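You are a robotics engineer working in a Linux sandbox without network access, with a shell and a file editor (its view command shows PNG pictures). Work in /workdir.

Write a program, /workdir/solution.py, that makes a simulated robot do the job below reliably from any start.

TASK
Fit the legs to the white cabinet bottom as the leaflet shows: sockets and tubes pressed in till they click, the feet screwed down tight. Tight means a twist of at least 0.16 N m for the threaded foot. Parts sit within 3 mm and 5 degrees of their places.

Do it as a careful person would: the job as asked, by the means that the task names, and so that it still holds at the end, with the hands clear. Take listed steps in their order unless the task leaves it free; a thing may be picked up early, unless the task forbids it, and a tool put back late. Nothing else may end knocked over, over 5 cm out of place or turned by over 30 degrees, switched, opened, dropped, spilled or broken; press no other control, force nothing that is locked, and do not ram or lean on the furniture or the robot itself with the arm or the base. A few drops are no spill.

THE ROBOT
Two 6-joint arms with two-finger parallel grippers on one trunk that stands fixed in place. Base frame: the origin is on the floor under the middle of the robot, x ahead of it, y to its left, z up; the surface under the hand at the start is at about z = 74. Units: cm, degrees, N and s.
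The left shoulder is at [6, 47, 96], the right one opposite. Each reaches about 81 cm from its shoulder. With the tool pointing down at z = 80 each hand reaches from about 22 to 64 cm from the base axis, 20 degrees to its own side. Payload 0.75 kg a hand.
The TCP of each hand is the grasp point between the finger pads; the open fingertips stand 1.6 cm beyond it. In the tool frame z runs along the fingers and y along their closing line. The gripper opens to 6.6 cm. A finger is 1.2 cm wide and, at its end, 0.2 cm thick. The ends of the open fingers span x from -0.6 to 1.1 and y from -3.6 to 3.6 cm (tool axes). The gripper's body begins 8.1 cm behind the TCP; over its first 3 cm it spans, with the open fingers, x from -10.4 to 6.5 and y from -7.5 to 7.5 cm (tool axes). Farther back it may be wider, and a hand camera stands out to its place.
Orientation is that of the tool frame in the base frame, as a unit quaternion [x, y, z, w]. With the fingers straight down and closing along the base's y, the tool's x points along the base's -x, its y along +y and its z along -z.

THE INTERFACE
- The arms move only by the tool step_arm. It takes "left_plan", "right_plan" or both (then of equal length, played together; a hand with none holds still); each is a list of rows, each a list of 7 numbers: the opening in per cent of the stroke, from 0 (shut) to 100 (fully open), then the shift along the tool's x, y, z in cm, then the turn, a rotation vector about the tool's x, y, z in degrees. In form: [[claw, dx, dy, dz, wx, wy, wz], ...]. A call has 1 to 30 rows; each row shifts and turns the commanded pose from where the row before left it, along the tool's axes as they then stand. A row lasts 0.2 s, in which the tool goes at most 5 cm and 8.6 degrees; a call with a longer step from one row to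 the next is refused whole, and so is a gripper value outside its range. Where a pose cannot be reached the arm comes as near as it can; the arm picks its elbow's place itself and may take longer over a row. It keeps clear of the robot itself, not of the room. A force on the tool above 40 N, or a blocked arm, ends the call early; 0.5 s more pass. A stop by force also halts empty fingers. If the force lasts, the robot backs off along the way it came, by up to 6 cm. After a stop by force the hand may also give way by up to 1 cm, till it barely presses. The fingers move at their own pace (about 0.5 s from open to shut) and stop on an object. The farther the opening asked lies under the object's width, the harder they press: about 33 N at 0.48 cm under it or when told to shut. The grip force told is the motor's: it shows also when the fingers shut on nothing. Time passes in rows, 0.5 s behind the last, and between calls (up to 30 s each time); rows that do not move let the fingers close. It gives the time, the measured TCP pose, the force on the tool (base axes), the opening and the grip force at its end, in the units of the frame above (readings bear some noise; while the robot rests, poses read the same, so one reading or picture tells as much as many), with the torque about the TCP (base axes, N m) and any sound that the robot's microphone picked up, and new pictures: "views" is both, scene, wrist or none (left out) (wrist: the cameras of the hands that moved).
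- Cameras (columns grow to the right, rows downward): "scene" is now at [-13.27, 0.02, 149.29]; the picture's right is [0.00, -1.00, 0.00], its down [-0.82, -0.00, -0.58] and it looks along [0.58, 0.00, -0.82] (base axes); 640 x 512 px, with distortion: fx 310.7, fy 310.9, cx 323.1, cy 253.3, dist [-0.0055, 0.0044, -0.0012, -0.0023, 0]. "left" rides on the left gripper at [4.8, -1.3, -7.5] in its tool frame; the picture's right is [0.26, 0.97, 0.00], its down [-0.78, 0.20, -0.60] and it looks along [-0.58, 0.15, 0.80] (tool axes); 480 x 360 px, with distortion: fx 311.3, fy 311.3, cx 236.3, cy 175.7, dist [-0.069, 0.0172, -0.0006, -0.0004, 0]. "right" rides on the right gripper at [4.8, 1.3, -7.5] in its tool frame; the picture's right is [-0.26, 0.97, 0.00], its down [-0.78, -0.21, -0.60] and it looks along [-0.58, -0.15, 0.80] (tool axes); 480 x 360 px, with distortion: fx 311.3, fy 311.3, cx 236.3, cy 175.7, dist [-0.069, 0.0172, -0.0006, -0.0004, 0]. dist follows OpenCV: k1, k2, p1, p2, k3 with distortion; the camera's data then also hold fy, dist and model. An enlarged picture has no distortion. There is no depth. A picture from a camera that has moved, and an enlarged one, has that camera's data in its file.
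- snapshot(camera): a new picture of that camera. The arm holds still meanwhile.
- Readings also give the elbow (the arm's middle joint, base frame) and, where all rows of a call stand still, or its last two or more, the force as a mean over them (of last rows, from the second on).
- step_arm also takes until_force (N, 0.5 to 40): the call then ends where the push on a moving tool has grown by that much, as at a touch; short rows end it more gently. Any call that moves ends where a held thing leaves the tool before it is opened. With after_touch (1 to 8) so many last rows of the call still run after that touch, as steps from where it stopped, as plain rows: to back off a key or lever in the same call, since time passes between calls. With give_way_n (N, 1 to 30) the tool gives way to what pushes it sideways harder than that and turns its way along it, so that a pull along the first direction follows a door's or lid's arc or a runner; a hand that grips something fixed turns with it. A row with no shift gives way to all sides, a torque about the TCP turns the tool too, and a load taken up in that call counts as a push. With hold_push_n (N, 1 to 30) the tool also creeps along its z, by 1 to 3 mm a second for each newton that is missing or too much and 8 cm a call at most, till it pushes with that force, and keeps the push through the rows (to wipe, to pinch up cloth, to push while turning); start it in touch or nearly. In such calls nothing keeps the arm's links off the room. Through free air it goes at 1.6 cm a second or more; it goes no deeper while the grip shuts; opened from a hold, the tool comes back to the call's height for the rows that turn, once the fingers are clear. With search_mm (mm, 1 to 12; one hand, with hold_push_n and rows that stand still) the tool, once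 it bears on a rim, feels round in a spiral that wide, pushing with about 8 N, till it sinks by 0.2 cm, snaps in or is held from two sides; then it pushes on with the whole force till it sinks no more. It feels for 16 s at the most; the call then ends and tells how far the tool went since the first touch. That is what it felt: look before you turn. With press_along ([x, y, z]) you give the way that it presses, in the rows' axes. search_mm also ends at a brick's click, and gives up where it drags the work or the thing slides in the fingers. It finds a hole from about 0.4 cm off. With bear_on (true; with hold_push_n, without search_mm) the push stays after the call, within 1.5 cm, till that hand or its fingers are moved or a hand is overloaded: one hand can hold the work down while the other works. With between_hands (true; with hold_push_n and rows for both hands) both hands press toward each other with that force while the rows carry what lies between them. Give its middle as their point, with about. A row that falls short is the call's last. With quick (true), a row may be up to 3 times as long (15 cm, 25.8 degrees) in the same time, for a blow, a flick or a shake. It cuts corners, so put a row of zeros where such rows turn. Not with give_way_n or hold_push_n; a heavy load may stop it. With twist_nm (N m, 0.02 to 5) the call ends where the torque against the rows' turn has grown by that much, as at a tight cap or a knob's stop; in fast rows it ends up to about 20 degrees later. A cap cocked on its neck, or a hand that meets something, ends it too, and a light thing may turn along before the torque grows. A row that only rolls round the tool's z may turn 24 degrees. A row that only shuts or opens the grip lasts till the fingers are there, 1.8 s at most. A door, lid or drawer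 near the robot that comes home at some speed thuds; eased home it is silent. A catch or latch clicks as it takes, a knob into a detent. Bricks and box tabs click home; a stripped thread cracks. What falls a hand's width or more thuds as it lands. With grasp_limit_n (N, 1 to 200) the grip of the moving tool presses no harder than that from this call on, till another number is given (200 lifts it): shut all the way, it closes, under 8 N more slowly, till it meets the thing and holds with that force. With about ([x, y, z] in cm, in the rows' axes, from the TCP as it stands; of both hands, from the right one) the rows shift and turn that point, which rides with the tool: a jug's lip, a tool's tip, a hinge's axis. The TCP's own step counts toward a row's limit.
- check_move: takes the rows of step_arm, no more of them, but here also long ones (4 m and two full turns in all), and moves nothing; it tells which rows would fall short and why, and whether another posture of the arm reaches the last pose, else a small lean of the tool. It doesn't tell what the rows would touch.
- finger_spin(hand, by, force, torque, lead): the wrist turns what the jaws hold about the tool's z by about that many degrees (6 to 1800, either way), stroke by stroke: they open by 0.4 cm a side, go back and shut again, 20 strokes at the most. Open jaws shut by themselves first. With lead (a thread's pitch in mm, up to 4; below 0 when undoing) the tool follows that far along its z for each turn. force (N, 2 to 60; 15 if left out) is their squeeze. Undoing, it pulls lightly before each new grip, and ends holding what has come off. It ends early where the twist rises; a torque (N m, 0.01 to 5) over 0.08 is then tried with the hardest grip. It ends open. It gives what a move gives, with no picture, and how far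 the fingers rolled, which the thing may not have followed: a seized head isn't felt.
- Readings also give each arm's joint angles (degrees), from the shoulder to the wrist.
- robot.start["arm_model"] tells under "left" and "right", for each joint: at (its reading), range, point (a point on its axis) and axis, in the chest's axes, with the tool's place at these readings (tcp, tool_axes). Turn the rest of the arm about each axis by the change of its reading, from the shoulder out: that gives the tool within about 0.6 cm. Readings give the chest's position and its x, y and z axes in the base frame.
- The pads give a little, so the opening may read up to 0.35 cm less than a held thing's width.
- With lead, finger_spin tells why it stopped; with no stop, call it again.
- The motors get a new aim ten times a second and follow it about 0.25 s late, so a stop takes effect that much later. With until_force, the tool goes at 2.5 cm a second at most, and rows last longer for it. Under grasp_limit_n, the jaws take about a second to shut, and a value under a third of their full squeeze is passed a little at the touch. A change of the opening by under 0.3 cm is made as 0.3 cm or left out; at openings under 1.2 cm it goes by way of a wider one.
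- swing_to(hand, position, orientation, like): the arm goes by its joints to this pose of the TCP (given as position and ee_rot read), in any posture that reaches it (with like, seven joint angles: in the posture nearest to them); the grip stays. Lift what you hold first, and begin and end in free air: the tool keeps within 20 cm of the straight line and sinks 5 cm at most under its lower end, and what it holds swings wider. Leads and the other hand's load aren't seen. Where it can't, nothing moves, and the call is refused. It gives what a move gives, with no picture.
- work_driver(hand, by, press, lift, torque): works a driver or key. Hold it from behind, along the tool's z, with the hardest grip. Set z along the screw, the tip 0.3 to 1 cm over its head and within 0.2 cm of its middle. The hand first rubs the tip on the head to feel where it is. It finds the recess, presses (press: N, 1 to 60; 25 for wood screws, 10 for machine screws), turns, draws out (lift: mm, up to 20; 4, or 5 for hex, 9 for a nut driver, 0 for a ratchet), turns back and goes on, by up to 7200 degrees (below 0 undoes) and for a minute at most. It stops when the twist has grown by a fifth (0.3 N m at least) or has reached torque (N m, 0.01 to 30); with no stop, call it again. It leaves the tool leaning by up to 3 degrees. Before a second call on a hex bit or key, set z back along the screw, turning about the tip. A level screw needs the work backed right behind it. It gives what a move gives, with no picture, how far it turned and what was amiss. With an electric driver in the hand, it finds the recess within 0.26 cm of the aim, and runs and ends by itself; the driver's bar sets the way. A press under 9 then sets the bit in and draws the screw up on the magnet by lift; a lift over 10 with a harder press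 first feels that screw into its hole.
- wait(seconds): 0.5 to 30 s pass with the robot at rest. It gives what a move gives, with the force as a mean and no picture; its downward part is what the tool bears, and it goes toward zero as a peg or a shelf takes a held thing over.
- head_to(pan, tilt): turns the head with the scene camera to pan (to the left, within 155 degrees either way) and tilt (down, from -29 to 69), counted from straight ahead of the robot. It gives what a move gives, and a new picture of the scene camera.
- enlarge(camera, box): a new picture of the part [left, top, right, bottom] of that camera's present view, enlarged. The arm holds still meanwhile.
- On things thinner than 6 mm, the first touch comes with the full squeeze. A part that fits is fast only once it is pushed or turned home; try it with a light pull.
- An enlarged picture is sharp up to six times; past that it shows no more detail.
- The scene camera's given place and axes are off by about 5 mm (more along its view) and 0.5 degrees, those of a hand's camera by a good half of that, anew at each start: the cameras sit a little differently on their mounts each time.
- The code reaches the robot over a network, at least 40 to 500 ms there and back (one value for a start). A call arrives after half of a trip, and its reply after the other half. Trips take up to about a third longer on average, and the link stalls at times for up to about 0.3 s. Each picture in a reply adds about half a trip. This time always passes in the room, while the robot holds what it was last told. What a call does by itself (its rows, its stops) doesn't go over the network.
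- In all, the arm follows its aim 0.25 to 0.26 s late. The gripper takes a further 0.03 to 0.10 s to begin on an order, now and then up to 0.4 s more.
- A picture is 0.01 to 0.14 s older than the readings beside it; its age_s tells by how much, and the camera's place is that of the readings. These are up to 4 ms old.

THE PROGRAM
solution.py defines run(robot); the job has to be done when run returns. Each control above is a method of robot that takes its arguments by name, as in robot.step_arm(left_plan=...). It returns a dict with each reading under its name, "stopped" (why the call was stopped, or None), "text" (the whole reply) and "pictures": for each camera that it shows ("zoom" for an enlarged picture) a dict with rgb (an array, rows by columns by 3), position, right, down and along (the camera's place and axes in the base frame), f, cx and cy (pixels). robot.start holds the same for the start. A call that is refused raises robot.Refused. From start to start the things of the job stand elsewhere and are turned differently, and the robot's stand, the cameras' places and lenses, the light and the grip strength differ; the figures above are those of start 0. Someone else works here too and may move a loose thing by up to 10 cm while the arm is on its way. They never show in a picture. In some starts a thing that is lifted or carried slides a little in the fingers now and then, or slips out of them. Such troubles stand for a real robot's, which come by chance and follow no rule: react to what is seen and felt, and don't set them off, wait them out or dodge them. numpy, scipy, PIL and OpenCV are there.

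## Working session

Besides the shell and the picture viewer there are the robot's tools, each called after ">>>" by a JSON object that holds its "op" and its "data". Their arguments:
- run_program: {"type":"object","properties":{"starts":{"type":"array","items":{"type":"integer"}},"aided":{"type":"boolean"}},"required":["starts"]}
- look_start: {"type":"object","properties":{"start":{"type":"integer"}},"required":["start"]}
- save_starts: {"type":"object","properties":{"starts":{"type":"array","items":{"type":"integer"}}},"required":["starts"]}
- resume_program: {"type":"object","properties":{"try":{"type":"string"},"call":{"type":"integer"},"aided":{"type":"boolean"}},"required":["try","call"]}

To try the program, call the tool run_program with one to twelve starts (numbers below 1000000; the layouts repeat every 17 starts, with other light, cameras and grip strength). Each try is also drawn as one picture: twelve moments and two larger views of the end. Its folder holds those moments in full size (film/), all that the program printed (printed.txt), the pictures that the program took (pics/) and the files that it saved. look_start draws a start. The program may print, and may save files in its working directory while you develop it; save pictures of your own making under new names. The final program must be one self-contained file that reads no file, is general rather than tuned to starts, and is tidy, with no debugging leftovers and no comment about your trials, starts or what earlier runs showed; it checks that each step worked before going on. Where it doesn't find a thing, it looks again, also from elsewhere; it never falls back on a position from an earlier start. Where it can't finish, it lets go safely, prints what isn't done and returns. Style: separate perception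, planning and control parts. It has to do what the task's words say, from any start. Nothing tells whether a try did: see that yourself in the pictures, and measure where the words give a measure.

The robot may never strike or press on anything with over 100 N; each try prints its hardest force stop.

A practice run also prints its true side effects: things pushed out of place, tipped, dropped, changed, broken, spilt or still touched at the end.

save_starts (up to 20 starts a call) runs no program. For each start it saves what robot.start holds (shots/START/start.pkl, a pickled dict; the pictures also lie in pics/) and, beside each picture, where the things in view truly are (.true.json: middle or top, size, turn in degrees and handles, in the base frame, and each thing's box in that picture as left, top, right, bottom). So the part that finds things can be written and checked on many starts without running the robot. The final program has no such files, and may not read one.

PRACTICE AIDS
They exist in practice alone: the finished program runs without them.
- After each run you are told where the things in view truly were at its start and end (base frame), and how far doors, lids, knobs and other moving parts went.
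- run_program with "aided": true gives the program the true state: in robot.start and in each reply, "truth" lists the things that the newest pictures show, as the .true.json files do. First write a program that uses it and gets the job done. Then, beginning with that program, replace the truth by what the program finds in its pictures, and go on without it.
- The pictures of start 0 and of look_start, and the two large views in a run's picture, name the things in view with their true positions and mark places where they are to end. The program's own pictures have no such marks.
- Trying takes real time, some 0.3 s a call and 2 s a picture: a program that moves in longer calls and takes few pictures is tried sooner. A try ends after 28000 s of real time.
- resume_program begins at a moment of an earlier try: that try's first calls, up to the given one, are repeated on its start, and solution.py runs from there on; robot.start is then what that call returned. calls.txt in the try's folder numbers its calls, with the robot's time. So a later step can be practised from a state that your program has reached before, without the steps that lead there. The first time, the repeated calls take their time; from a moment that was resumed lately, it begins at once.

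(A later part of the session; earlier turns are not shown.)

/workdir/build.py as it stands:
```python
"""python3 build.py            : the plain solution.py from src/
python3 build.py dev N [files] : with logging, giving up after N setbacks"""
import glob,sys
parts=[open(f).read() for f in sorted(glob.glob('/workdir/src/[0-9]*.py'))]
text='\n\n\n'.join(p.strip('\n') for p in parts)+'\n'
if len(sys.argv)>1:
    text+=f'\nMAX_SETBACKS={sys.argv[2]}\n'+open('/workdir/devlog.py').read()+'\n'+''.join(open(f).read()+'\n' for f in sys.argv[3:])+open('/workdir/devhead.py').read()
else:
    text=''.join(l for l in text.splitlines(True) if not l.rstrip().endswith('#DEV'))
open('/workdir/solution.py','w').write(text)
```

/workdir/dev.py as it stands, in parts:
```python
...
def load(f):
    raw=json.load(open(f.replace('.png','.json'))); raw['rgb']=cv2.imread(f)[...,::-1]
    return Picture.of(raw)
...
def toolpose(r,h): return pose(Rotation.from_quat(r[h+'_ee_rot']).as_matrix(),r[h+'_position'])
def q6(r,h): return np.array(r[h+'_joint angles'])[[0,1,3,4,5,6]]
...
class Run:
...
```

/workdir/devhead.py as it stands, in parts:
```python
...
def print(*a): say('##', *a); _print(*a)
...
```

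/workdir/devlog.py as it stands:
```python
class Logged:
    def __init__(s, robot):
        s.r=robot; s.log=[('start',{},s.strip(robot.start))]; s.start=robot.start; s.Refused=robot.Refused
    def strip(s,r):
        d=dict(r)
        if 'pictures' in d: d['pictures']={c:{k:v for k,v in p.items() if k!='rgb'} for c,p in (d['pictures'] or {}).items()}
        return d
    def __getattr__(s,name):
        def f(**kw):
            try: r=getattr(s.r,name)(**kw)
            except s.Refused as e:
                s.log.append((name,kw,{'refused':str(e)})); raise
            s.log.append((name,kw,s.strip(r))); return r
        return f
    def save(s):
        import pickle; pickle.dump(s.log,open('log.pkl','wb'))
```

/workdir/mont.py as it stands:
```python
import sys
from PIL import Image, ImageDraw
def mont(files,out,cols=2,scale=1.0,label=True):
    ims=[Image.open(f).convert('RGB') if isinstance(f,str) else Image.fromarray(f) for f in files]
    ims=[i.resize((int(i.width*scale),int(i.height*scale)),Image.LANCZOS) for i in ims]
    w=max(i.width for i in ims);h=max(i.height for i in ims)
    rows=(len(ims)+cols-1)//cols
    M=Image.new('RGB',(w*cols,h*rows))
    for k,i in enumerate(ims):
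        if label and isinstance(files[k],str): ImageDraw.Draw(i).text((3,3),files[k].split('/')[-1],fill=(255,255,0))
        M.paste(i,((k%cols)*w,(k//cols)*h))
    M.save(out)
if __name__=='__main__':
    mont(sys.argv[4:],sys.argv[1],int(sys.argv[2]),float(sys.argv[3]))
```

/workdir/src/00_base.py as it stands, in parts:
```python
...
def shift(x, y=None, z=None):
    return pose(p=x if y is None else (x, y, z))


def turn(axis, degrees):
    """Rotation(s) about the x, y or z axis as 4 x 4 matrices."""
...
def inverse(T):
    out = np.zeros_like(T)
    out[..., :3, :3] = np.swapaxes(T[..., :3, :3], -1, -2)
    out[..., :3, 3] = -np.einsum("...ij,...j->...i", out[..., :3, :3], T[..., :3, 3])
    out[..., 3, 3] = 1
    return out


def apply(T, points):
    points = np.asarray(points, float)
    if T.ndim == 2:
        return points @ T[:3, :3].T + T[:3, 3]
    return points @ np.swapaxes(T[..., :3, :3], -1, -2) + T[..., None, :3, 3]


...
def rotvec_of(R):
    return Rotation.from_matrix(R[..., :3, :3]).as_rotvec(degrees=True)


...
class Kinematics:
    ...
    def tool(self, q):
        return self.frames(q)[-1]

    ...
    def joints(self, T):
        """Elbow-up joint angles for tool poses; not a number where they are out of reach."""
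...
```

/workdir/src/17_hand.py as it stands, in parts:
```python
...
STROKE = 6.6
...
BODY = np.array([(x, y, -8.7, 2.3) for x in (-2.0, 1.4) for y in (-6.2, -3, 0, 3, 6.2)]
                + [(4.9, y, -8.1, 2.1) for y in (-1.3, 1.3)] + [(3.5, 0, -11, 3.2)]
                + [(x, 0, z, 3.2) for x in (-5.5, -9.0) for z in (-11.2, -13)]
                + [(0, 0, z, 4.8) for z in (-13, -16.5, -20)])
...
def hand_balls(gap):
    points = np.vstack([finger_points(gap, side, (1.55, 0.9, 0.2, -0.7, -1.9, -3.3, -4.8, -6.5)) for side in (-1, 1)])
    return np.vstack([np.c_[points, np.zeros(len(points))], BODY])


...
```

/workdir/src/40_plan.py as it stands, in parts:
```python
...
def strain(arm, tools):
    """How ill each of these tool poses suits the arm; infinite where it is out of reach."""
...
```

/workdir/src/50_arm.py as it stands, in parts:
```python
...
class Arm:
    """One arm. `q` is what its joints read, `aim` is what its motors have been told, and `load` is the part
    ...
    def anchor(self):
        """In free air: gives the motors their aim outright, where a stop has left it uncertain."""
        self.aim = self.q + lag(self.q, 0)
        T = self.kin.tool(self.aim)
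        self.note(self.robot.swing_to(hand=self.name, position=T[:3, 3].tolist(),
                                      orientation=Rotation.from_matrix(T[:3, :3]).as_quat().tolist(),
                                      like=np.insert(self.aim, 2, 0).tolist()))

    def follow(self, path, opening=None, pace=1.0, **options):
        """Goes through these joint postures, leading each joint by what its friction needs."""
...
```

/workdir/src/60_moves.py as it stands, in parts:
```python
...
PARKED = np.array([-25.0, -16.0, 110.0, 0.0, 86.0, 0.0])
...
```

View /workdir/runs/020_start3/film.png

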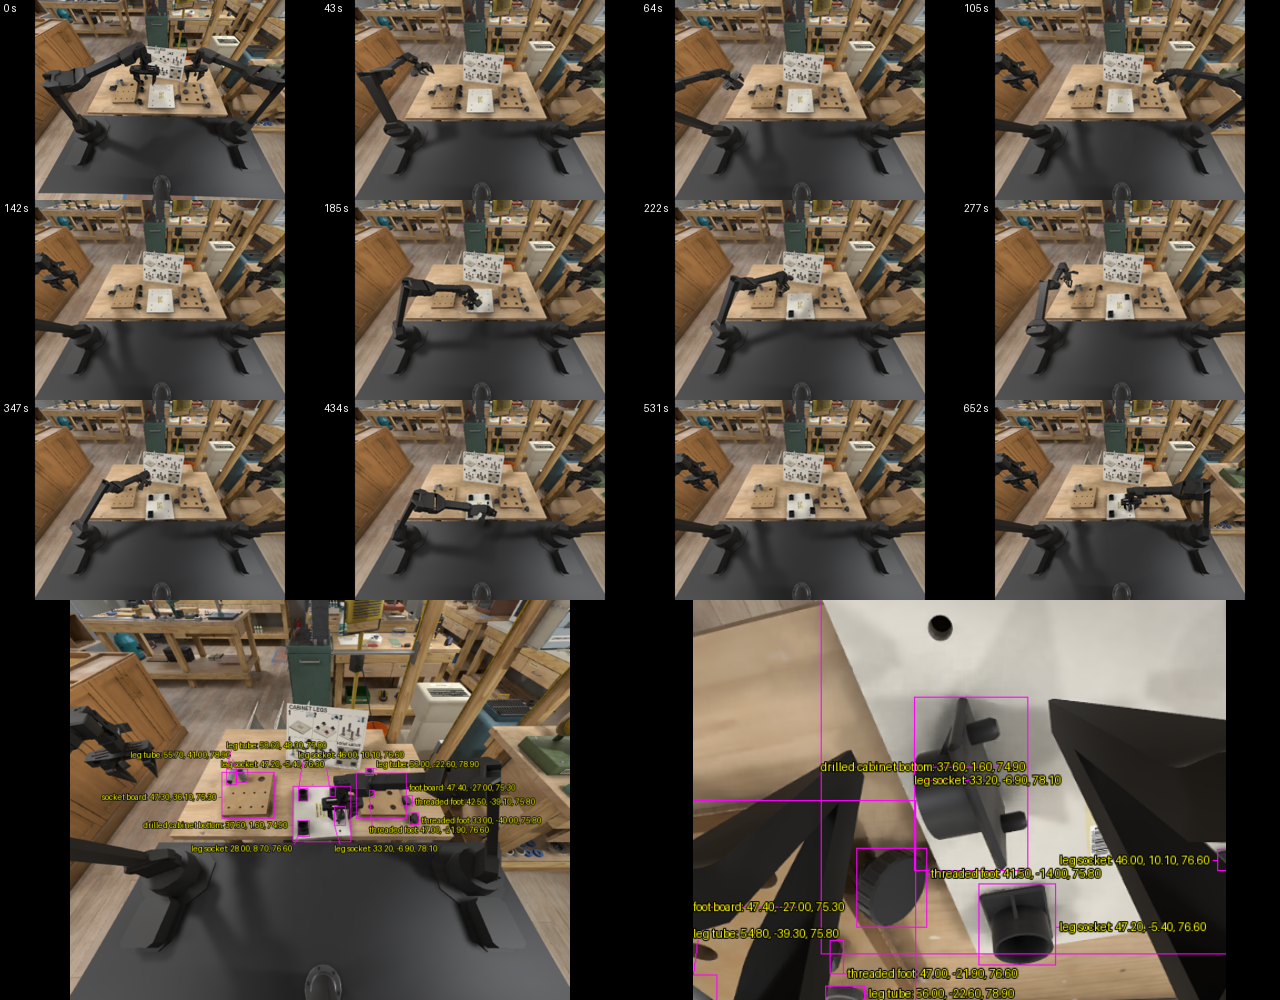

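```bash
cd /workdir && cat > an5.py <<'E'
from dev import *
for rr in ('20:1','20:3'):
    R=Run(rr)
    for i,(name,kw,r) in enumerate(R.L):
        for h in ('left','right'):
            k=[k for k in r if k.startswith(h+' hand out')]
            if k:
                T=toolpose(r,h)
                print(rr,i,h,q6(r,h),T[:3,3],'z',T[:3,2],'x',T[:3,0],r[h+'_finger_gap'],r[k[0]][-40:], np.array(r['right_position' if h=='left' else 'left_position']))
E
python3 an5.py
```

```text
20:1 206 left [  70.9   65.    37.    -8.7   55.5 -149.7] [ 30.17 -15.26  78.76] z [ 0.25 -0.32 -0.91] x [ 0.67 -0.63  0.4 ] 4.08 s body; short by 1.1 cm and 2.0 degrees) [ 30.95 -58.37 104.46]
20:1 207 left [  70.9   65.    36.9   -8.6   55.7 -149.7] [ 30.13 -15.21  78.76] z [ 0.24 -0.32 -0.92] x [ 0.67 -0.63  0.39] 4.08 s body; short by 1.1 cm and 2.0 degrees) [ 30.95 -58.37 104.46]
20:1 208 left [  70.9   65.1   36.8   -8.6   55.8 -149.7] [ 30.14 -15.21  78.76] z [ 0.24 -0.32 -0.92] x [ 0.67 -0.63  0.4 ] 4.08 s body; short by 1.1 cm and 2.0 degrees) [ 30.95 -58.37 104.46]
20:1 209 left [  70.9   65.1   36.8   -8.7   55.7 -149.4] [ 30.15 -15.22  78.75] z [ 0.24 -0.32 -0.92] x [ 0.67 -0.62  0.4 ] 4.08 s body; short by 0.8 cm and 1.0 degrees) [ 30.95 -58.37 104.46]
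20:1 210 left [  70.9   65.1   36.9   -8.7   55.7 -149.4] [ 30.15 -15.22  78.75] z [ 0.24 -0.32 -0.92] x [ 0.67 -0.63  0.4 ] 4.08 s body; short by 0.8 cm and 1.0 degrees) [ 30.95 -58.37 104.46]
20:1 211 left [  70.9   65.    36.9   -8.7   55.7 -149.4] [ 30.15 -15.22  78.75] z [ 0.24 -0.32 -0.92] x [ 0.67 -0.63  0.4 ] 4.08 s body; short by 0.8 cm and 1.0 degrees) [ 30.95 -58.37 104.46]
20:1 212 left [  70.9   65.    36.9   -8.7   55.7 -149.4] [ 30.15 -15.21  78.75] z [ 0.24 -0.32 -0.92] x [ 0.67 -0.63  0.4 ] 4.08 s body; short by 0.8 cm and 1.0 degrees) [ 30.95 -58.37 104.46]
20:1 213 left [  70.9   65.    36.9   -8.7   55.6 -149.4] [ 30.14 -15.21  78.75] z [ 0.24 -0.32 -0.92] x [ 0.67 -0.63  0.4 ] 4.08 s body; short by 0.8 cm and 1.0 degrees) [ 30.95 -58.37 104.46]
20:1 214 left [  70.9   65.    37.    -8.7   55.6 -149.4] [ 30.14 -15.21  78.75] z [ 0.24 -0.32 -0.92] x [ 0.67 -0.63  0.4 ] 4.08 s body; short by 1.1 cm and 2.0 degrees) [ 30.95 -58.37 104.46]
20:1 293 right [ 79.   62.9  49.1 -60.6  82.4 -70. ] [33.65  4.72 83.15] z [ 0.84 -0.22 -0.5 ] x [ 0.49 -0.11  0.87] 5.18 s body; short by 1.1 cm and 0.0 degrees) [ 30.92  58.53 104.51]
20:3 188 left [  75.4   43.4   79.3  -36.2   40.7 -105.3] [27.83 -6.49 80.45] z [ 0.46 -0.25 -0.85] x [ 0.77 -0.36  0.52] 4.07 s body; short by 0.8 cm and 1.0 degrees) [ 30.73 -58.5  104.6 ]
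20:3 191 left [  75.5   43.5   79.4  -36.1   40.6 -105.3] [27.71 -6.47 80.36] z [ 0.46 -0.24 -0.85] x [ 0.78 -0.36  0.52] 4.07 s body; short by 0.4 cm and 0.0 degrees) [ 30.73 -58.5  104.6 ]
20:3 257 left [  71.3   45.3   76.6  -16.5   40.1 -138.4] [27.87 -6.19 78.4 ] z [ 0.28 -0.24 -0.93] x [ 0.71 -0.6   0.37] 3.96 s body; short by 0.9 cm and 2.0 degrees) [ 30.73 -58.5  104.6 ]
20:3 258 left [  71.3   45.4   76.6  -16.5   40.1 -138.4] [27.86 -6.19 78.39] z [ 0.28 -0.24 -0.93] x [ 0.71 -0.6   0.37] 3.96 s body; short by 1.4 cm and 2.0 degrees) [ 30.73 -58.5  104.6 ]
20:3 259 left [  71.3   45.4   76.6  -16.5   40.1 -138.4] [27.86 -6.19 78.38] z [ 0.28 -0.24 -0.93] x [ 0.71 -0.6   0.37] 3.96 s body; short by 1.0 cm and 2.0 degrees) [ 30.73 -58.5  104.6 ]
20:3 260 left [  71.3   45.4   76.6  -16.5   40.1 -138.4] [27.86 -6.19 78.36] z [ 0.28 -0.24 -0.93] x [ 0.71 -0.6   0.37] 3.96 s body; short by 0.9 cm and 1.0 degrees) [ 30.73 -58.5  104.6 ]
20:3 261 left [  71.3   45.4   76.6  -16.5   40.1 -138.4] [27.86 -6.19 78.35] z [ 0.28 -0.24 -0.93] x [ 0.71 -0.6   0.37] 3.96 s body; short by 0.9 cm and 1.0 degrees) [ 30.73 -58.5  104.6 ]
20:3 262 left [  71.3   45.4   76.6  -16.5   40.1 -138.4] [27.88 -6.17 78.32] z [ 0.28 -0.24 -0.93] x [ 0.71 -0.6   0.37] 3.96 s body; short by 0.7 cm and 1.0 degrees) [ 30.73 -58.5  104.6 ]
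20:3 263 left [  71.3   45.4   76.6  -16.5   40.1 -138.4] [27.87 -6.16 78.29] z [ 0.28 -0.24 -0.93] x [ 0.71 -0.6   0.37] 3.96 s body; short by 0.6 cm and 1.0 degrees) [ 30.73 -58.5  104.6 ]
20:3 264 left [  71.3   45.4   76.6  -16.5   40.  -138.4] [27.87 -6.16 78.28] z [ 0.28 -0.24 -0.93] x [ 0.71 -0.6   0.37] 3.96 s body; short by 0.6 cm and 1.0 degrees) [ 30.73 -58.5  104.6 ]
20:3 265 left [  71.3   45.5   76.6  -16.5   40.  -138.4] [27.87 -6.16 78.27] z [ 0.28 -0.24 -0.93] x [ 0.71 -0.6   0.37] 3.96 s body; short by 0.6 cm and 1.0 degrees) [ 30.73 -58.5  104.6 ]
20:3 266 left [  71.3   45.5   76.6  -16.5   40.  -138.4] [27.85 -6.17 78.27] z [ 0.28 -0.24 -0.93] x [ 0.71 -0.6   0.37] 3.96 s body; short by 0.7 cm and 1.0 degrees) [ 30.73 -58.5  104.6 ]
20:3 267 left [  71.3   45.5   76.6  -16.5   40.  -138.4] [27.85 -6.17 78.27] z [ 0.28 -0.24 -0.93] x [ 0.71 -0.6   0.37] 3.96 s body; short by 0.9 cm and 1.0 degrees) [ 30.73 -58.5  104.6 ]
```

```bash
cd /workdir && cat > exp/body.py <<'E'
def run(robot):
    import pickle,re
    arms=[Arm(robot,n) for n in ('left','right')]
    for arm in arms:
        arm.follow([PARKED],pace=1.3); arm.anchor()
    arm=arms[0]
    arm.follow([arm.cal.joints(shift(38,15,103)@turn('y',180))]); arm.anchor()
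    rng=np.random.default_rng(int(robot.start['left_position'][0]*100)); out=[]
    def first(poses):
        P=np.array([arm.kin.tool(arm.aim)]+list(poses))
        rows=[[100.0,*s[:3,3].tolist(),*rotvec_of(s).tolist()] for s in inverse(P[:-1])@P[1:]]
        r=robot.check_move(left_plan=rows)
        m=re.search(r'would fall short: rows? (\d+)',r['text'])
        if len(out)<4: print(r['text'])
        return (int(m.group(1)) if m else None), r['text']
    while len(out)<450:
        R=turn('z',rng.uniform(0,360))@turn('y',180-70*rng.uniform()**.7)@turn('z',rng.uniform(0,360))
        p=np.array([rng.uniform(14,38),rng.uniform(-25,62),100.])
        zs=np.linspace(98,70,29)
        poses=np.array([shift(p[0],p[1],z)@R for z in zs])
        if not np.isfinite(strain(arm,poses[[0,10,20,25]])).all(): continue
        q=arm.cal.joints(poses[0])
        if abs(q[5]-arm.aim[5])>170: continue
        k,text=first(poses)
        z=None
        if k and k>1 and 'body' in text:
            fine=np.linspace(zs[k-2],zs[k-1],11)
            k2,t2=first([poses[0]]+[shift(p[0],p[1],z)@R for z in fine])
            z=fine[k2-2] if k2 and k2>1 else zs[k-1]
        out.append((p,R,k,z,text))
    pickle.dump(out,open('body.pkl','wb'))
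E
python3 build.py dev 3 exp/body.py
```

```text
(no output)
```

>>> {"op": "run_program", "data": {"starts": [0,3]}}

```text
start 0: the program ran to its end; ended at 110 s after 677 calls; force stops 0; side effects: none; picture: runs/021_start0/film.png
truly, at the start (base frame, cm): drilled cabinet bottom middle [51.0, 0.0, 74.9], turned -90.0 degrees; leg socket middle [50.4, 44.4, 76.6], turned -75.0 degrees; leg socket middle [50.5, 25.9, 77.4], turned -90.0 degrees; leg socket middle [63.3, 44.5, 76.0], turned -16.0 degrees; leg socket middle [49.6, 17.8, 75.8], turned 26.0 degrees; leg tube middle [59.5, 35.5, 78.9], turned -90.0 degrees; leg tube middle [59.4, -24.8, 78.9], turned -88.0 degrees; leg tube middle [59.5, 26.5, 78.9], turned -90.0 degrees; leg tube middle [52.0, -16.0, 75.8], turned 93.0 degrees; threaded foot middle [50.4, -24.5, 76.6], turned -88.0 degrees; threaded foot middle [46.9, -42.9, 75.5], turned 140.0 degrees; threaded foot middle [41.9, -24.8, 76.6], turned -88.0 degrees; threaded foot middle [55.4, -42.3, 75.5], turned 112.0 degrees; foot board middle [51.1, -29.6, 75.3], turned -88.0 degrees; socket board middle [51.0, 31.0, 75.3], turned -90.0 degrees
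truly, at the end (base frame, cm): drilled cabinet bottom middle [51.0, 0.0, 74.9], turned -90.0 degrees; leg socket middle [50.4, 44.4, 76.6], turned -75.0 degrees; leg socket middle [50.5, 25.9, 77.4], turned -90.0 degrees; leg socket middle [63.3, 44.5, 76.0], turned -16.0 degrees; leg socket middle [49.6, 17.8, 75.8], turned 26.0 degrees; leg tube middle [59.5, 35.5, 78.9], turned -90.0 degrees; leg tube middle [59.4, -24.8, 78.9], turned -88.0 degrees; leg tube middle [59.5, 26.5, 78.9], turned -90.0 degrees; leg tube middle [52.0, -16.0, 75.8], turned 93.0 degrees; threaded foot middle [50.4, -24.5, 76.6], turned -88.0 degrees; threaded foot middle [46.9, -42.9, 75.5], turned 140.0 degrees; threaded foot middle [41.9, -24.8, 76.6], turned -88.0 degrees; threaded foot middle [55.4, -42.3, 75.5], turned 112.0 degrees; socket board middle [51.0, 31.0, 75.3], turned -90.0 degrees
every row is in reach
every row is in reach
every row is in reach
left hand would fall short: row 27, 28, 29 (row 27: the arm would meet the robot's body; short by 0.4 cm and 0.0 degrees; no clear posture reaches the last pose from here; it does with the tool turned by [8.0, 5.0, 12.0] degrees about the base axes)
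left hand would fall short: row 12 (row 12: the arm would meet the robot's body; short by 0.4 cm and 0.0 degrees; no clear posture reaches the last pose from here; it does with the tool turned by [8.0, 5.0, 12.0] degrees about the base axes)
real 199 sim 14.0

start 3: the program ran to its end; ended at 101 s after 663 calls; force stops 0; side effects: none; picture: runs/021_start3/film.png
truly, at the start (base frame, cm): drilled cabinet bottom middle [43.7, 1.6, 74.9], turned 1.0 degrees; leg socket middle [59.8, 22.9, 75.8], turned 23.0 degrees; leg socket middle [50.4, 21.7, 75.8], turned -162.0 degrees; leg socket middle [52.0, 51.1, 75.8], turned -78.0 degrees; leg socket middle [35.6, 21.5, 75.8], turned 44.0 degrees; leg tube middle [55.7, 41.0, 78.9], turned -88.0 degrees; leg tube middle [56.0, -22.6, 78.9], turned -91.0 degrees; leg tube middle [58.6, 48.3, 75.8], turned -104.0 degrees; leg tube middle [54.8, -39.3, 75.8], turned 177.0 degrees; threaded foot middle [47.0, -21.9, 76.6], turned -91.0 degrees; threaded foot middle [33.0, -40.0, 75.8], turned 163.0 degrees; threaded foot middle [41.5, -14.0, 75.8], turned -91.0 degrees; threaded foot middle [42.5, -39.1, 75.8], turned -84.0 degrees; foot board middle [47.4, -27.0, 75.3], turned -91.0 degrees
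truly, at the end (base frame, cm): drilled cabinet bottom middle [43.7, 1.6, 74.9], turned 1.0 degrees; leg socket middle [59.8, 22.9, 75.8], turned 23.0 degrees; leg socket middle [50.4, 21.7, 75.8], turned -162.0 degrees; leg socket middle [52.0, 51.1, 75.8], turned -78.0 degrees; leg socket middle [35.6, 21.5, 75.8], turned 44.0 degrees; leg tube middle [55.7, 41.0, 78.9], turned -88.0 degrees; leg tube middle [56.0, -22.6, 78.9], turned -91.0 degrees; leg tube middle [58.6, 48.3, 75.8], turned -104.0 degrees; leg tube middle [54.8, -39.3, 75.8], turned 177.0 degrees; threaded foot middle [47.0, -21.9, 76.6], turned -91.0 degrees; threaded foot middle [33.0, -40.0, 75.8], turned 163.0 degrees; threaded foot middle [41.5, -14.0, 75.8], turned -91.0 degrees; threaded foot middle [42.5, -39.1, 75.8], turned -84.0 degrees; socket board middle [47.3, 36.1, 75.3], turned -88.0 degrees
every row is in reach
every row is in reach
left hand would fall short: row 14, 15, 16, 17, 18, 19, 20, 21, 22, 23, 24, 25, 26, 27, 28, 29 (row 14: the arm would meet the robot's body; short by 0.5 cm and 0.0 degrees; no clear posture reaches the last pose from here)
left hand would fall short: row 12 (row 12: the arm would meet the robot's body; short by 0.4 cm and 0.0 degrees; no clear posture reaches the last pose from here; it does with the tool turned by [-13.0, 7.0, -1.0] degrees about the base axes)
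left hand would fall short: row 14, 15, 16, 17, 18, 19, 20, 21, 22, 23, 24, 25, 26, 27, 28, 29 (row 14: the arm would meet the robot's body; short by 0.8 cm and 0.0 degrees; no clear posture reaches the last pose from here)
left hand would fall short: row 8, 9, 10, 11, 12 (row 8: the arm would meet the robot's body; short by 0.4 cm and 0.0 degrees; no clear posture reaches the last pose from here)
real 195 sim 13.7
```

```bash
cd /workdir && cat > an6.py <<'E'
from dev import *
import re,collections
D=sum([pickle.load(open(f'runs/021_start{n}/body.pkl','rb')) for n in (0,3)],[])
print(collections.Counter(re.search(r'row \d+: ([^;]*)',d[4]).group(1) if d[2] else 'ok' for d in D), sum(d[2]==1 for d in D))
H=np.array([shift(d[0][0],d[0][1],d[3]+0.35)@d[1] for d in D if d[3] is not None])
F=np.array([shift(d[0][0],d[0][1],70)@d[1] for d in D if d[2] is None])
print(len(H),len(F))
pickle.dump((H,F),open('body_hf.pkl','wb'))
for T in H[np.argsort(H[:,1,3])][::8]:
    P=apply(T,BODY[:,:3]); 
    print(T[:3,3],'z',T[:3,2],'x',T[:3,0])
E
python3 an6.py
```

```text
Counter({"the arm would meet the robot's body": 437, 'ok': 377, 'joint 6 at its end (1 is at the shoulder)': 81, 'joint 2 at its end (1 is at the shoulder)': 2, "the arm can't take that pose from this posture": 2, 'joint 5 at its end (1 is at the shoulder)': 1}) 72
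428 377
[ 20.57 -17.17  86.05] z [ 0.58 -0.57 -0.58] x [-0.07  0.67 -0.74]
[ 18.88 -12.36  87.35] z [ 0.58 -0.5  -0.65] x [ 0.32  0.87 -0.38]
[16.03 -9.73 87.35] z [ 0.72 -0.49 -0.48] x [0.69 0.59 0.43]
[35.6  -6.69 72.55] z [ 0.75 -0.49 -0.44] x [-0.44  0.12 -0.89]
[21.8  -4.62 81.35] z [-0.25 -0.11 -0.96] x [ 0.6   0.76 -0.24]
[33.12 -2.85 89.15] z [ 0.91 -0.14 -0.39] x [0.41 0.14 0.9 ]
[15.31 -1.05 86.95] z [-0.47 -0.41 -0.79] x [ 0.29 -0.91  0.3 ]
[21.93  0.26 86.05] z [ 0.58 -0.47 -0.66] x [ 0.48  0.86 -0.19]
[20.35  1.81 85.65] z [ 0.13  0.01 -0.99] x [-0.71  0.7  -0.09]
[22.67  3.52 73.35] z [-0.09 -0.17 -0.98] x [ 0.98  0.18 -0.12]
[14.74  4.35 86.15] z [ 0.5  -0.66 -0.56] x [-0.07  0.62 -0.78]
[15.76  5.44 83.75] z [-0.41 -0.29 -0.87] x [ 0.07 -0.96  0.29]
[35.14  6.48 75.35] z [ 0.83 -0.18 -0.53] x [-0.02  0.94 -0.35]
[21.57  7.33 82.35] z [-0.29  0.06 -0.96] x [-0.63 -0.77  0.14]
[19.38  8.23 84.25] z [-0.69  0.32 -0.65] x [-0.43  0.55  0.72]
[17.24 10.6  85.75] z [-0.78 -0.07 -0.63] x [-0.56 -0.37  0.74]
[35.73 11.85 75.95] z [ 0.86 -0.11 -0.49] x [-0.48  0.11 -0.87]
[22.14 12.54 84.75] z [ 0.44 -0.12 -0.89] x [-0.43  0.85 -0.32]
[14.47 14.4  87.65] z [ 0.87 -0.07 -0.5 ] x [-0.1   0.95 -0.29]
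[14.74 15.45 86.75] z [-0.23 -0.52 -0.82] x [ 0.65 -0.71  0.27]
[17.99 16.26 86.75] z [-0.11 -0.83 -0.55] x [ 0.21 -0.56  0.8 ]
[18.87 17.48 82.65] z [-0.68 -0.13 -0.72] x [ 0.34 -0.93 -0.15]
[25.88 17.95 73.65] z [ 0.   -0.26 -0.97] x [ 0.89  0.44 -0.12]
[17.25 18.93 86.55] z [ 0.74  0.34 -0.58] x [0.13 0.77 0.62]
[15.75 20.53 85.45] z [ 0.08 -0.72 -0.69] x [-0.1  -0.7   0.71]
[18.24 21.97 89.65] z [ 0.28 -0.88 -0.39] x [-0.17 -0.44  0.88]
[16.09 23.03 87.05] z [ 0.34  0.44 -0.83] x [-0.93  0.29 -0.23]
[20.69 24.04 85.95] z [ 0.77 -0.24 -0.59] x [0.63 0.32 0.7 ]
[16.16 25.92 84.85] z [ 0.04  0.4  -0.91] x [0.4  0.83 0.38]
[18.33 26.78 83.95] z [-0.44 -0.02 -0.9 ] x [-0.52  0.82  0.24]
[24.1  28.14 75.95] z [-0.06 -0.06 -1.  ] x [ 0.14 -0.99  0.05]
[18.93 29.43 83.75] z [-0.48 -0.04 -0.88] x [ 0.38 -0.91 -0.17]
[23.38 29.99 84.75] z [ 0.63  0.24 -0.74] x [0.33 0.78 0.53]
[18.87 31.26 90.25] z [ 0.23 -0.46 -0.86] x [ 0.25 -0.83  0.51]
[18.29 32.69 84.75] z [-0.23  0.08 -0.97] x [ 0.85  0.5  -0.16]
[21.58 34.12 83.55] z [-0.46  0.19 -0.87] x [-0.31  0.88  0.36]
[15.63 35.92 96.35] z [-0.09 -0.65 -0.76] x [ 0.79 -0.51  0.34]
[15.11 37.48 88.45] z [-0.54  0.58 -0.6 ] x [-0.62 -0.76 -0.18]
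[18.39 38.97 87.35] z [ 0.45  0.59 -0.67] x [-0.74  0.66  0.09]
[21.43 40.36 87.55] z [ 0.36  0.54 -0.76] x [-0.24  0.84  0.48]
[23.56 41.24 92.35] z [ 0.49 -0.69 -0.54] x [-0.28 -0.7   0.65]
[21.84 43.1  86.35] z [ 0.37  0.69 -0.62] x [-0.77 -0.14 -0.62]
[19.72 45.   87.85] z [-0.55 -0.11 -0.83] x [-0.71 -0.46  0.54]
[18.76 47.75 89.75] z [-0.24 -0.76 -0.6 ] x [-0.49  0.63 -0.61]
[17.67 49.38 93.05] z [-0.6  -0.69 -0.4 ] x [-0.8   0.54  0.27]
[27.05 50.64 73.45] z [-0.06 -0.02 -1.  ] x [ 0.91 -0.41 -0.05]
[17.93 52.38 90.85] z [ 0.56 -0.45 -0.7 ] x [-0.83 -0.28 -0.48]
[18.2  53.45 90.95] z [-0.49  0.76 -0.42] x [-0.08 -0.52 -0.85]
[33.78 54.77 76.35] z [ 0.8  0.  -0.6] x [-0.48 -0.59 -0.65]
[19.55 56.24 84.95] z [-0.38  0.46 -0.8 ] x [0.16 0.89 0.43]
[20.05 57.23 82.65] z [-0.8  -0.4  -0.45] x [-0.03 -0.72  0.69]
[21.85 58.32 78.95] z [ 0.22 -0.65 -0.73] x [ 0.93 -0.08  0.35]
[26.38 59.51 81.65] z [ 0.64 -0.35 -0.68] x [-0.77 -0.26 -0.58]
[15.59 61.37 85.95] z [ 0.33  0.01 -0.94] x [-0.87  0.4  -0.3 ]
```

```bash
cd /workdir && cat > an7.py <<'E'
from dev import *
H,F=pickle.load(open('body_hf.pkl','rb'))
B=hand_balls(STROKE)
def dist(T,x0,z0,B=B):
    P=apply(T,B[:,:3]); a=P[...,0]-x0; b=P[...,2]-z0
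    return (np.hypot(a.clip(0),b.clip(0))+np.minimum(np.maximum(a,b),0)-B[:,3])
mid=(H[:,1,3]<30)
best=[]
for x0 in np.arange(16,24,.5):
    for z0 in np.arange(76,86,.5):
        d=dist(H[mid],x0,z0).min(1); best.append((np.median(abs(d-np.median(d))),d.std(),x0,z0,np.median(d)))
for b in sorted(best)[:8]: print(np.array(b))
_,_,x0,z0,m=sorted(best)[0]
d=dist(H,x0,z0); k=d.argmin(1); dm=d.min(1)
print('F min',np.sort(dist(F,x0,z0).min(1))[:20])
for i in np.argsort(-dm)[:70]: print(f'{dm[i]:.2f}',H[i,:3,3],'z',H[i,:3,2],'ball',B[k[i]],'at',apply(H[i],B[k[i],:3]))
print(np.percentile(dm[mid],[0,5,25,50,75,95,100]))
E
python3 an7.py
```

```text
[ 0.12  0.66 17.5  83.5   0.17]
[ 0.12  0.69 19.   85.   -1.33]
[ 0.12  0.69 19.5  85.5  -1.83]
[ 0.12  0.68 18.   84.   -0.33]
[ 0.12  0.69 18.5  84.5  -0.83]
[ 0.16  0.67 17.   82.5   1.15]
[ 0.17  0.69 17.5  83.    0.58]
[ 0.19  0.65 17.   83.    0.71]
F min [-4.48 -3.99 -3.91 -1.89 -1.68 -1.62 -1.38 -1.28 -1.26 -0.92 -0.74 -0.62 -0.6  -0.53 -0.44 -0.27 -0.25 -0.22 -0.15 -0.12]
10.69 [15.5  45.92 96.45] z [ 0.   -0.34 -0.94] ball [-0.35  3.48  1.55  0.  ] at [12.9  47.59 94.19]
10.53 [17.75 41.54 97.15] z [ 0.62  0.21 -0.75] ball [-0.35 -3.48  1.55  0.  ] at [16.   42.88 94.03]
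9.62 [15.63 35.92 96.35] z [-0.09 -0.65 -0.76] ball [-0.35 -3.48  1.55  0.  ] at [17.33 37.06 93.12]
8.95 [14.02 42.24 96.05] z [ 0.18  0.68 -0.71] ball [ 0.85 -3.48  1.55  0.  ] at [14.13 40.74 92.45]
8.64 [14.34 45.12 95.05] z [-0.48  0.13 -0.87] ball [ 0.85 -3.48  1.55  0.  ] at [16.65 46.32 92.14]
8.42 [15.95 44.81 93.75] z [-0.05 -0.43 -0.9 ] ball [-0.35 -3.3   1.55  0.  ] at [19.03 44.96 91.78]
8.26 [21.71 37.84 92.75] z [ 0.05 -0.79 -0.61] ball [-0.35 -3.48  1.55  0.  ] at [23.32 38.58 89.36]
7.79 [16.22 51.66 94.65] z [ 0.37 -0.54 -0.75] ball [-0.35  3.48  1.55  0.  ] at [14.52 52.31 91.29]
7.58 [17.05 42.88 94.25] z [ 0.16 -0.51 -0.84] ball [-0.35  3.48  1.55  0.  ] at [16.1  44.79 91.08]
7.42 [18.87 54.27 93.35] z [-0.    0.82 -0.57] ball [ -9.    0.  -11.2   3.2] at [22.4  40.35 92.93]
7.38 [14.97 40.85 93.35] z [ 0.14  0.42 -0.9 ] ball [ 0.85 -3.48  1.55  0.  ] at [16.96 38.57 90.88]
7.28 [15.4  48.25 93.85] z [-0.32  0.45 -0.83] ball [-0.35 -3.48  1.55  0.  ] at [15.36 45.96 90.78]
7.09 [19.03 40.18 93.45] z [ 0.11 -0.77 -0.63] ball [-0.35  3.48  1.55  0.  ] at [16.48 40.14 90.59]
7.00 [15.28 49.08 93.85] z [-0.48 -0.34 -0.81] ball [ 0.85 -3.48  1.55  0.  ] at [17.16 49.78 90.5 ]
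6.85 [17.94 40.98 91.65] z [-0.28 -0.28 -0.92] ball [-0.35 -3.3   1.55  0.  ] at [20.58 39.44 89.63]
6.84 [15.39 46.31 93.65] z [-0.61  0.26 -0.75] ball [-0.35  3.48  1.55  0.  ] at [17.18 46.98 90.34]
6.24 [23.56 41.24 92.35] z [ 0.49 -0.69 -0.54] ball [-2.08  5.66 -3.3   0.  ] at [17.84 44.02 89.73]
6.06 [15.31 37.52 94.15] z [-0.3  -0.79 -0.53] ball [ -9.    0.  -11.2   3.2] at [17.78 51.61 92.75]
6.04 [16.48 48.15 92.35] z [-0.08  0.44 -0.9 ] ball [-0.35  3.48  1.55  0.  ] at [18.12 46.19 89.51]
5.95 [16.38 49.11 92.05] z [-0.44 -0.23 -0.87] ball [ 0.85 -3.48  1.55  0.  ] at [16.44 52.02 89.45]
5.89 [14.36 53.82 91.75] z [-0.28  0.03 -0.96] ball [-0.35 -3.48  1.55  0.  ] at [16.79 52.06 89.39]
5.76 [24.61 54.36 94.35] z [ 0.8  -0.35 -0.48] ball [ -9.    0.  -11.2   3.2] at [10.56 56.7  92.46]
5.74 [16.55 56.43 91.45] z [-0.55  0.45 -0.7 ] ball [-0.35 -3.48  1.55  0.  ] at [14.57 54.01 89.24]
5.73 [17.67 49.38 93.05] z [-0.6  -0.69 -0.4 ] ball [-0.83  4.09  0.2   0.  ] at [18.32 50.77 89.17]
5.66 [18.2  53.45 90.95] z [-0.49  0.76 -0.42] ball [ 4.9  1.3 -8.1  2.1] at [20.67 44.23 90.58]
5.51 [16.65 41.29 91.35] z [-0.19  0.19 -0.96] ball [-0.35 -3.48  1.55  0.  ] at [17.39 38.36 89.01]
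5.34 [16.35 39.57 90.75] z [-0.91  0.14 -0.39] ball [-0.83  4.09  0.2   0.  ] at [17.48 43.1  88.84]
5.20 [19.97 52.5  89.55] z [-0.15 -0.25 -0.96] ball [-0.35  3.3   1.55  0.  ] at [16.53 51.59 88.7 ]
5.16 [19.65 47.   89.15] z [-0.45 -0.69 -0.56] ball [ -9.    0.  -11.2   3.2] at [24.07 60.66 88.66]
5.05 [15.22 51.61 91.75] z [-0.5   0.21 -0.84] ball [-0.35  3.48  1.55  0.  ] at [17.24 51.05 88.55]
4.98 [18.87 31.26 90.25] z [ 0.23 -0.46 -0.86] ball [-0.35  3.48  1.55  0.  ] at [15.86 29.7  88.48]
4.97 [19.92 50.51 89.45] z [-0.39 -0.38 -0.84] ball [0.85 3.3  1.55 0.  ] at [21.61 51.64 86.3 ]
4.83 [16.92 52.59 91.35] z [-0.57 -0.11 -0.81] ball [ 0.85 -3.48  1.55  0.  ] at [18.18 54.64 88.28]
4.68 [17.14 56.13 91.35] z [-0.13  0.84 -0.53] ball [ 0.85 -3.48  1.55  0.  ] at [19.02 56.12 87.93]
4.53 [19.89 44.8  88.65] z [-0.37 -0.4  -0.84] ball [0.85 3.3  1.55 0.  ] at [21.56 45.97 85.51]
4.48 [18.76 47.75 89.75] z [-0.24 -0.76 -0.6 ] ball [0.85 3.3  1.55 0.  ] at [20.75 47.6  86.58]
4.40 [23.4  55.42 87.95] z [ 0.21  0.55 -0.8 ] ball [-0.35 -3.48  1.55  0.  ] at [20.48 57.57 86.74]
4.32 [17.69 40.91 89.35] z [-0.2  -0.36 -0.91] ball [-0.35 -3.3   1.55  0.  ] at [20.26 41.54 86.82]
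4.22 [16.26 53.38 91.15] z [-0.05 -0.66 -0.75] ball [-0.35  3.48  1.55  0.  ] at [15.75 54.99 87.72]
4.12 [22.65 57.85 88.95] z [ 0.12  0.87 -0.47] ball [ 4.9 -1.3 -8.1  2.1] at [17.78 49.66 89.72]
4.07 [17.93 52.38 90.85] z [ 0.56 -0.45 -0.7 ] ball [0.85 3.48 1.55 0.  ] at [18.16 54.39 87.51]
4.03 [18.98 41.91 90.65] z [-0.46 -0.62 -0.63] ball [-0.35  3.48  1.55  0.  ] at [17.58 43.64 87.53]
3.98 [18.31 50.75 90.35] z [-0.8   0.32 -0.51] ball [ 0.85 -3.48  1.55  0.  ] at [19.24 52.66 87.08]
3.89 [24.16 50.42 88.35] z [ 0.36  0.51 -0.78] ball [ 1.29 -4.49 -0.7   0.  ] at [19.96 49.25 86.51]
3.86 [18.71 37.5  88.45] z [ 0.06 -0.26 -0.96] ball [-0.35 -3.3   1.55  0.  ] at [20.2  40.03 86.25]
3.70 [14.89 57.   90.35] z [-0.16 -0.54 -0.83] ball [0.85 3.48 1.55 0.  ] at [16.69 58.43 87.2 ]
3.60 [24.59 51.8  89.95] z [ 0.36  0.77 -0.52] ball [ -9.    0.  -11.2   3.2] at [21.81 37.76 88.76]
3.48 [19.72 45.   87.85] z [-0.55 -0.11 -0.83] ball [-0.35  3.3   1.55  0.  ] at [17.66 47.9  86.98]
3.40 [17.97 57.28 90.65] z [-0.43  0.8  -0.43] ball [-0.83 -4.09  0.2   0.  ] at [17.93 55.49 86.88]
3.40 [17.87 52.72 88.35] z [-0.56 -0.33 -0.76] ball [-0.35  3.48  1.55  0.  ] at [15.5  55.36 86.9 ]
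3.39 [14.7  31.12 90.35] z [-0.11 -0.66 -0.75] ball [-0.35  3.48  1.55  0.  ] at [14.46 32.74 86.89]
3.33 [16.39 54.27 90.25] z [-0.29 -0.57 -0.77] ball [-0.35  3.48  1.55  0.  ] at [16.83 55.93 86.83]
3.30 [18.21 43.82 89.45] z [-0.08  0.7  -0.71] ball [ 0.85 -3.48  1.55  0.  ] at [19.65 42.7  86.  ]
3.27 [21.79 25.15 91.85] z [ 0.2  -0.89 -0.41] ball [ -9.    0.  -11.2   3.2] at [13.49 36.73 89.97]
3.03 [15.63 40.46 90.05] z [ 0.18  0.63 -0.75] ball [ 0.85 -3.48  1.55  0.  ] at [15.3  38.81 86.53]
2.91 [19.15 41.83 89.45] z [ 0.43  0.68 -0.6 ] ball [ -9.    0.  -11.2   3.2] at [ 8.55 32.13 89.61]
2.87 [19.67 49.85 87.45] z [-0.44  0.51 -0.74] ball [ 0.85 -3.3   1.55  0.  ] at [20.32 48.52 84.01]
2.84 [23.24 52.11 89.35] z [ 0.67 -0.51 -0.54] ball [ 2.8  6.1 -4.8  0. ] at [17.68 57.42 86.34]
2.63 [20.1  50.14 85.35] z [-0.89  0.18 -0.41] ball [ 0.85 -3.3   1.55  0.  ] at [20.13 50.37 81.61]
2.42 [18.96 61.1  87.85] z [-0.12  0.65 -0.75] ball [-0.35 -3.48  1.55  0.  ] at [15.69 60.66 85.92]
2.35 [17.08 29.93 87.95] z [-0.16 -0.78 -0.61] ball [ -9.    0.  -11.2   3.2] at [21.11 43.71 87.72]
2.34 [26.49 35.2  86.35] z [ 0.51 -0.49 -0.7 ] ball [ -9.    0.  -11.2   3.2] at [19.62 47.61 88.62]
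2.22 [18.04 54.38 91.35] z [-0.   -0.92 -0.39] ball [ -9.    0.  -11.2   3.2] at [20.73 68.05 87.85]
2.13 [17.99 53.07 88.55] z [-0.66 -0.34 -0.68] ball [-0.35  3.48  1.55  0.  ] at [17.39 55.47 85.63]
2.11 [21.84 43.1  86.35] z [ 0.37  0.69 -0.62] ball [ 4.9 -1.3 -8.1  2.1] at [15.74 35.87 87.71]
2.06 [17.95 37.67 87.35] z [ 0.31  0.4  -0.86] ball [-0.35  3.3   1.55  0.  ] at [19.07 35.25 84.84]
2.01 [22.56 57.72 86.45] z [ 0.08  0.51 -0.85] ball [-0.58 -3.77  0.9   0.  ] at [19.06 57.2  84.77]
1.92 [25.89 40.71 89.85] z [ 0.88  0.25 -0.42] ball [ 1.4 -6.2 -8.7  2.3] at [15.92 37.2  87.72]
1.91 [23.28 48.25 83.65] z [ 0.13  0.64 -0.76] ball [ 4.9 -1.3 -8.1  2.1] at [20.05 39.75 86.6 ]
1.76 [21.43 40.36 87.55] z [ 0.36  0.54 -0.76] ball [-0.58 -3.77  0.9   0.  ] at [18.5  40.33 84.94]
[-2.33 -1.34 -0.5   0.17  0.25  0.41  3.27]
```

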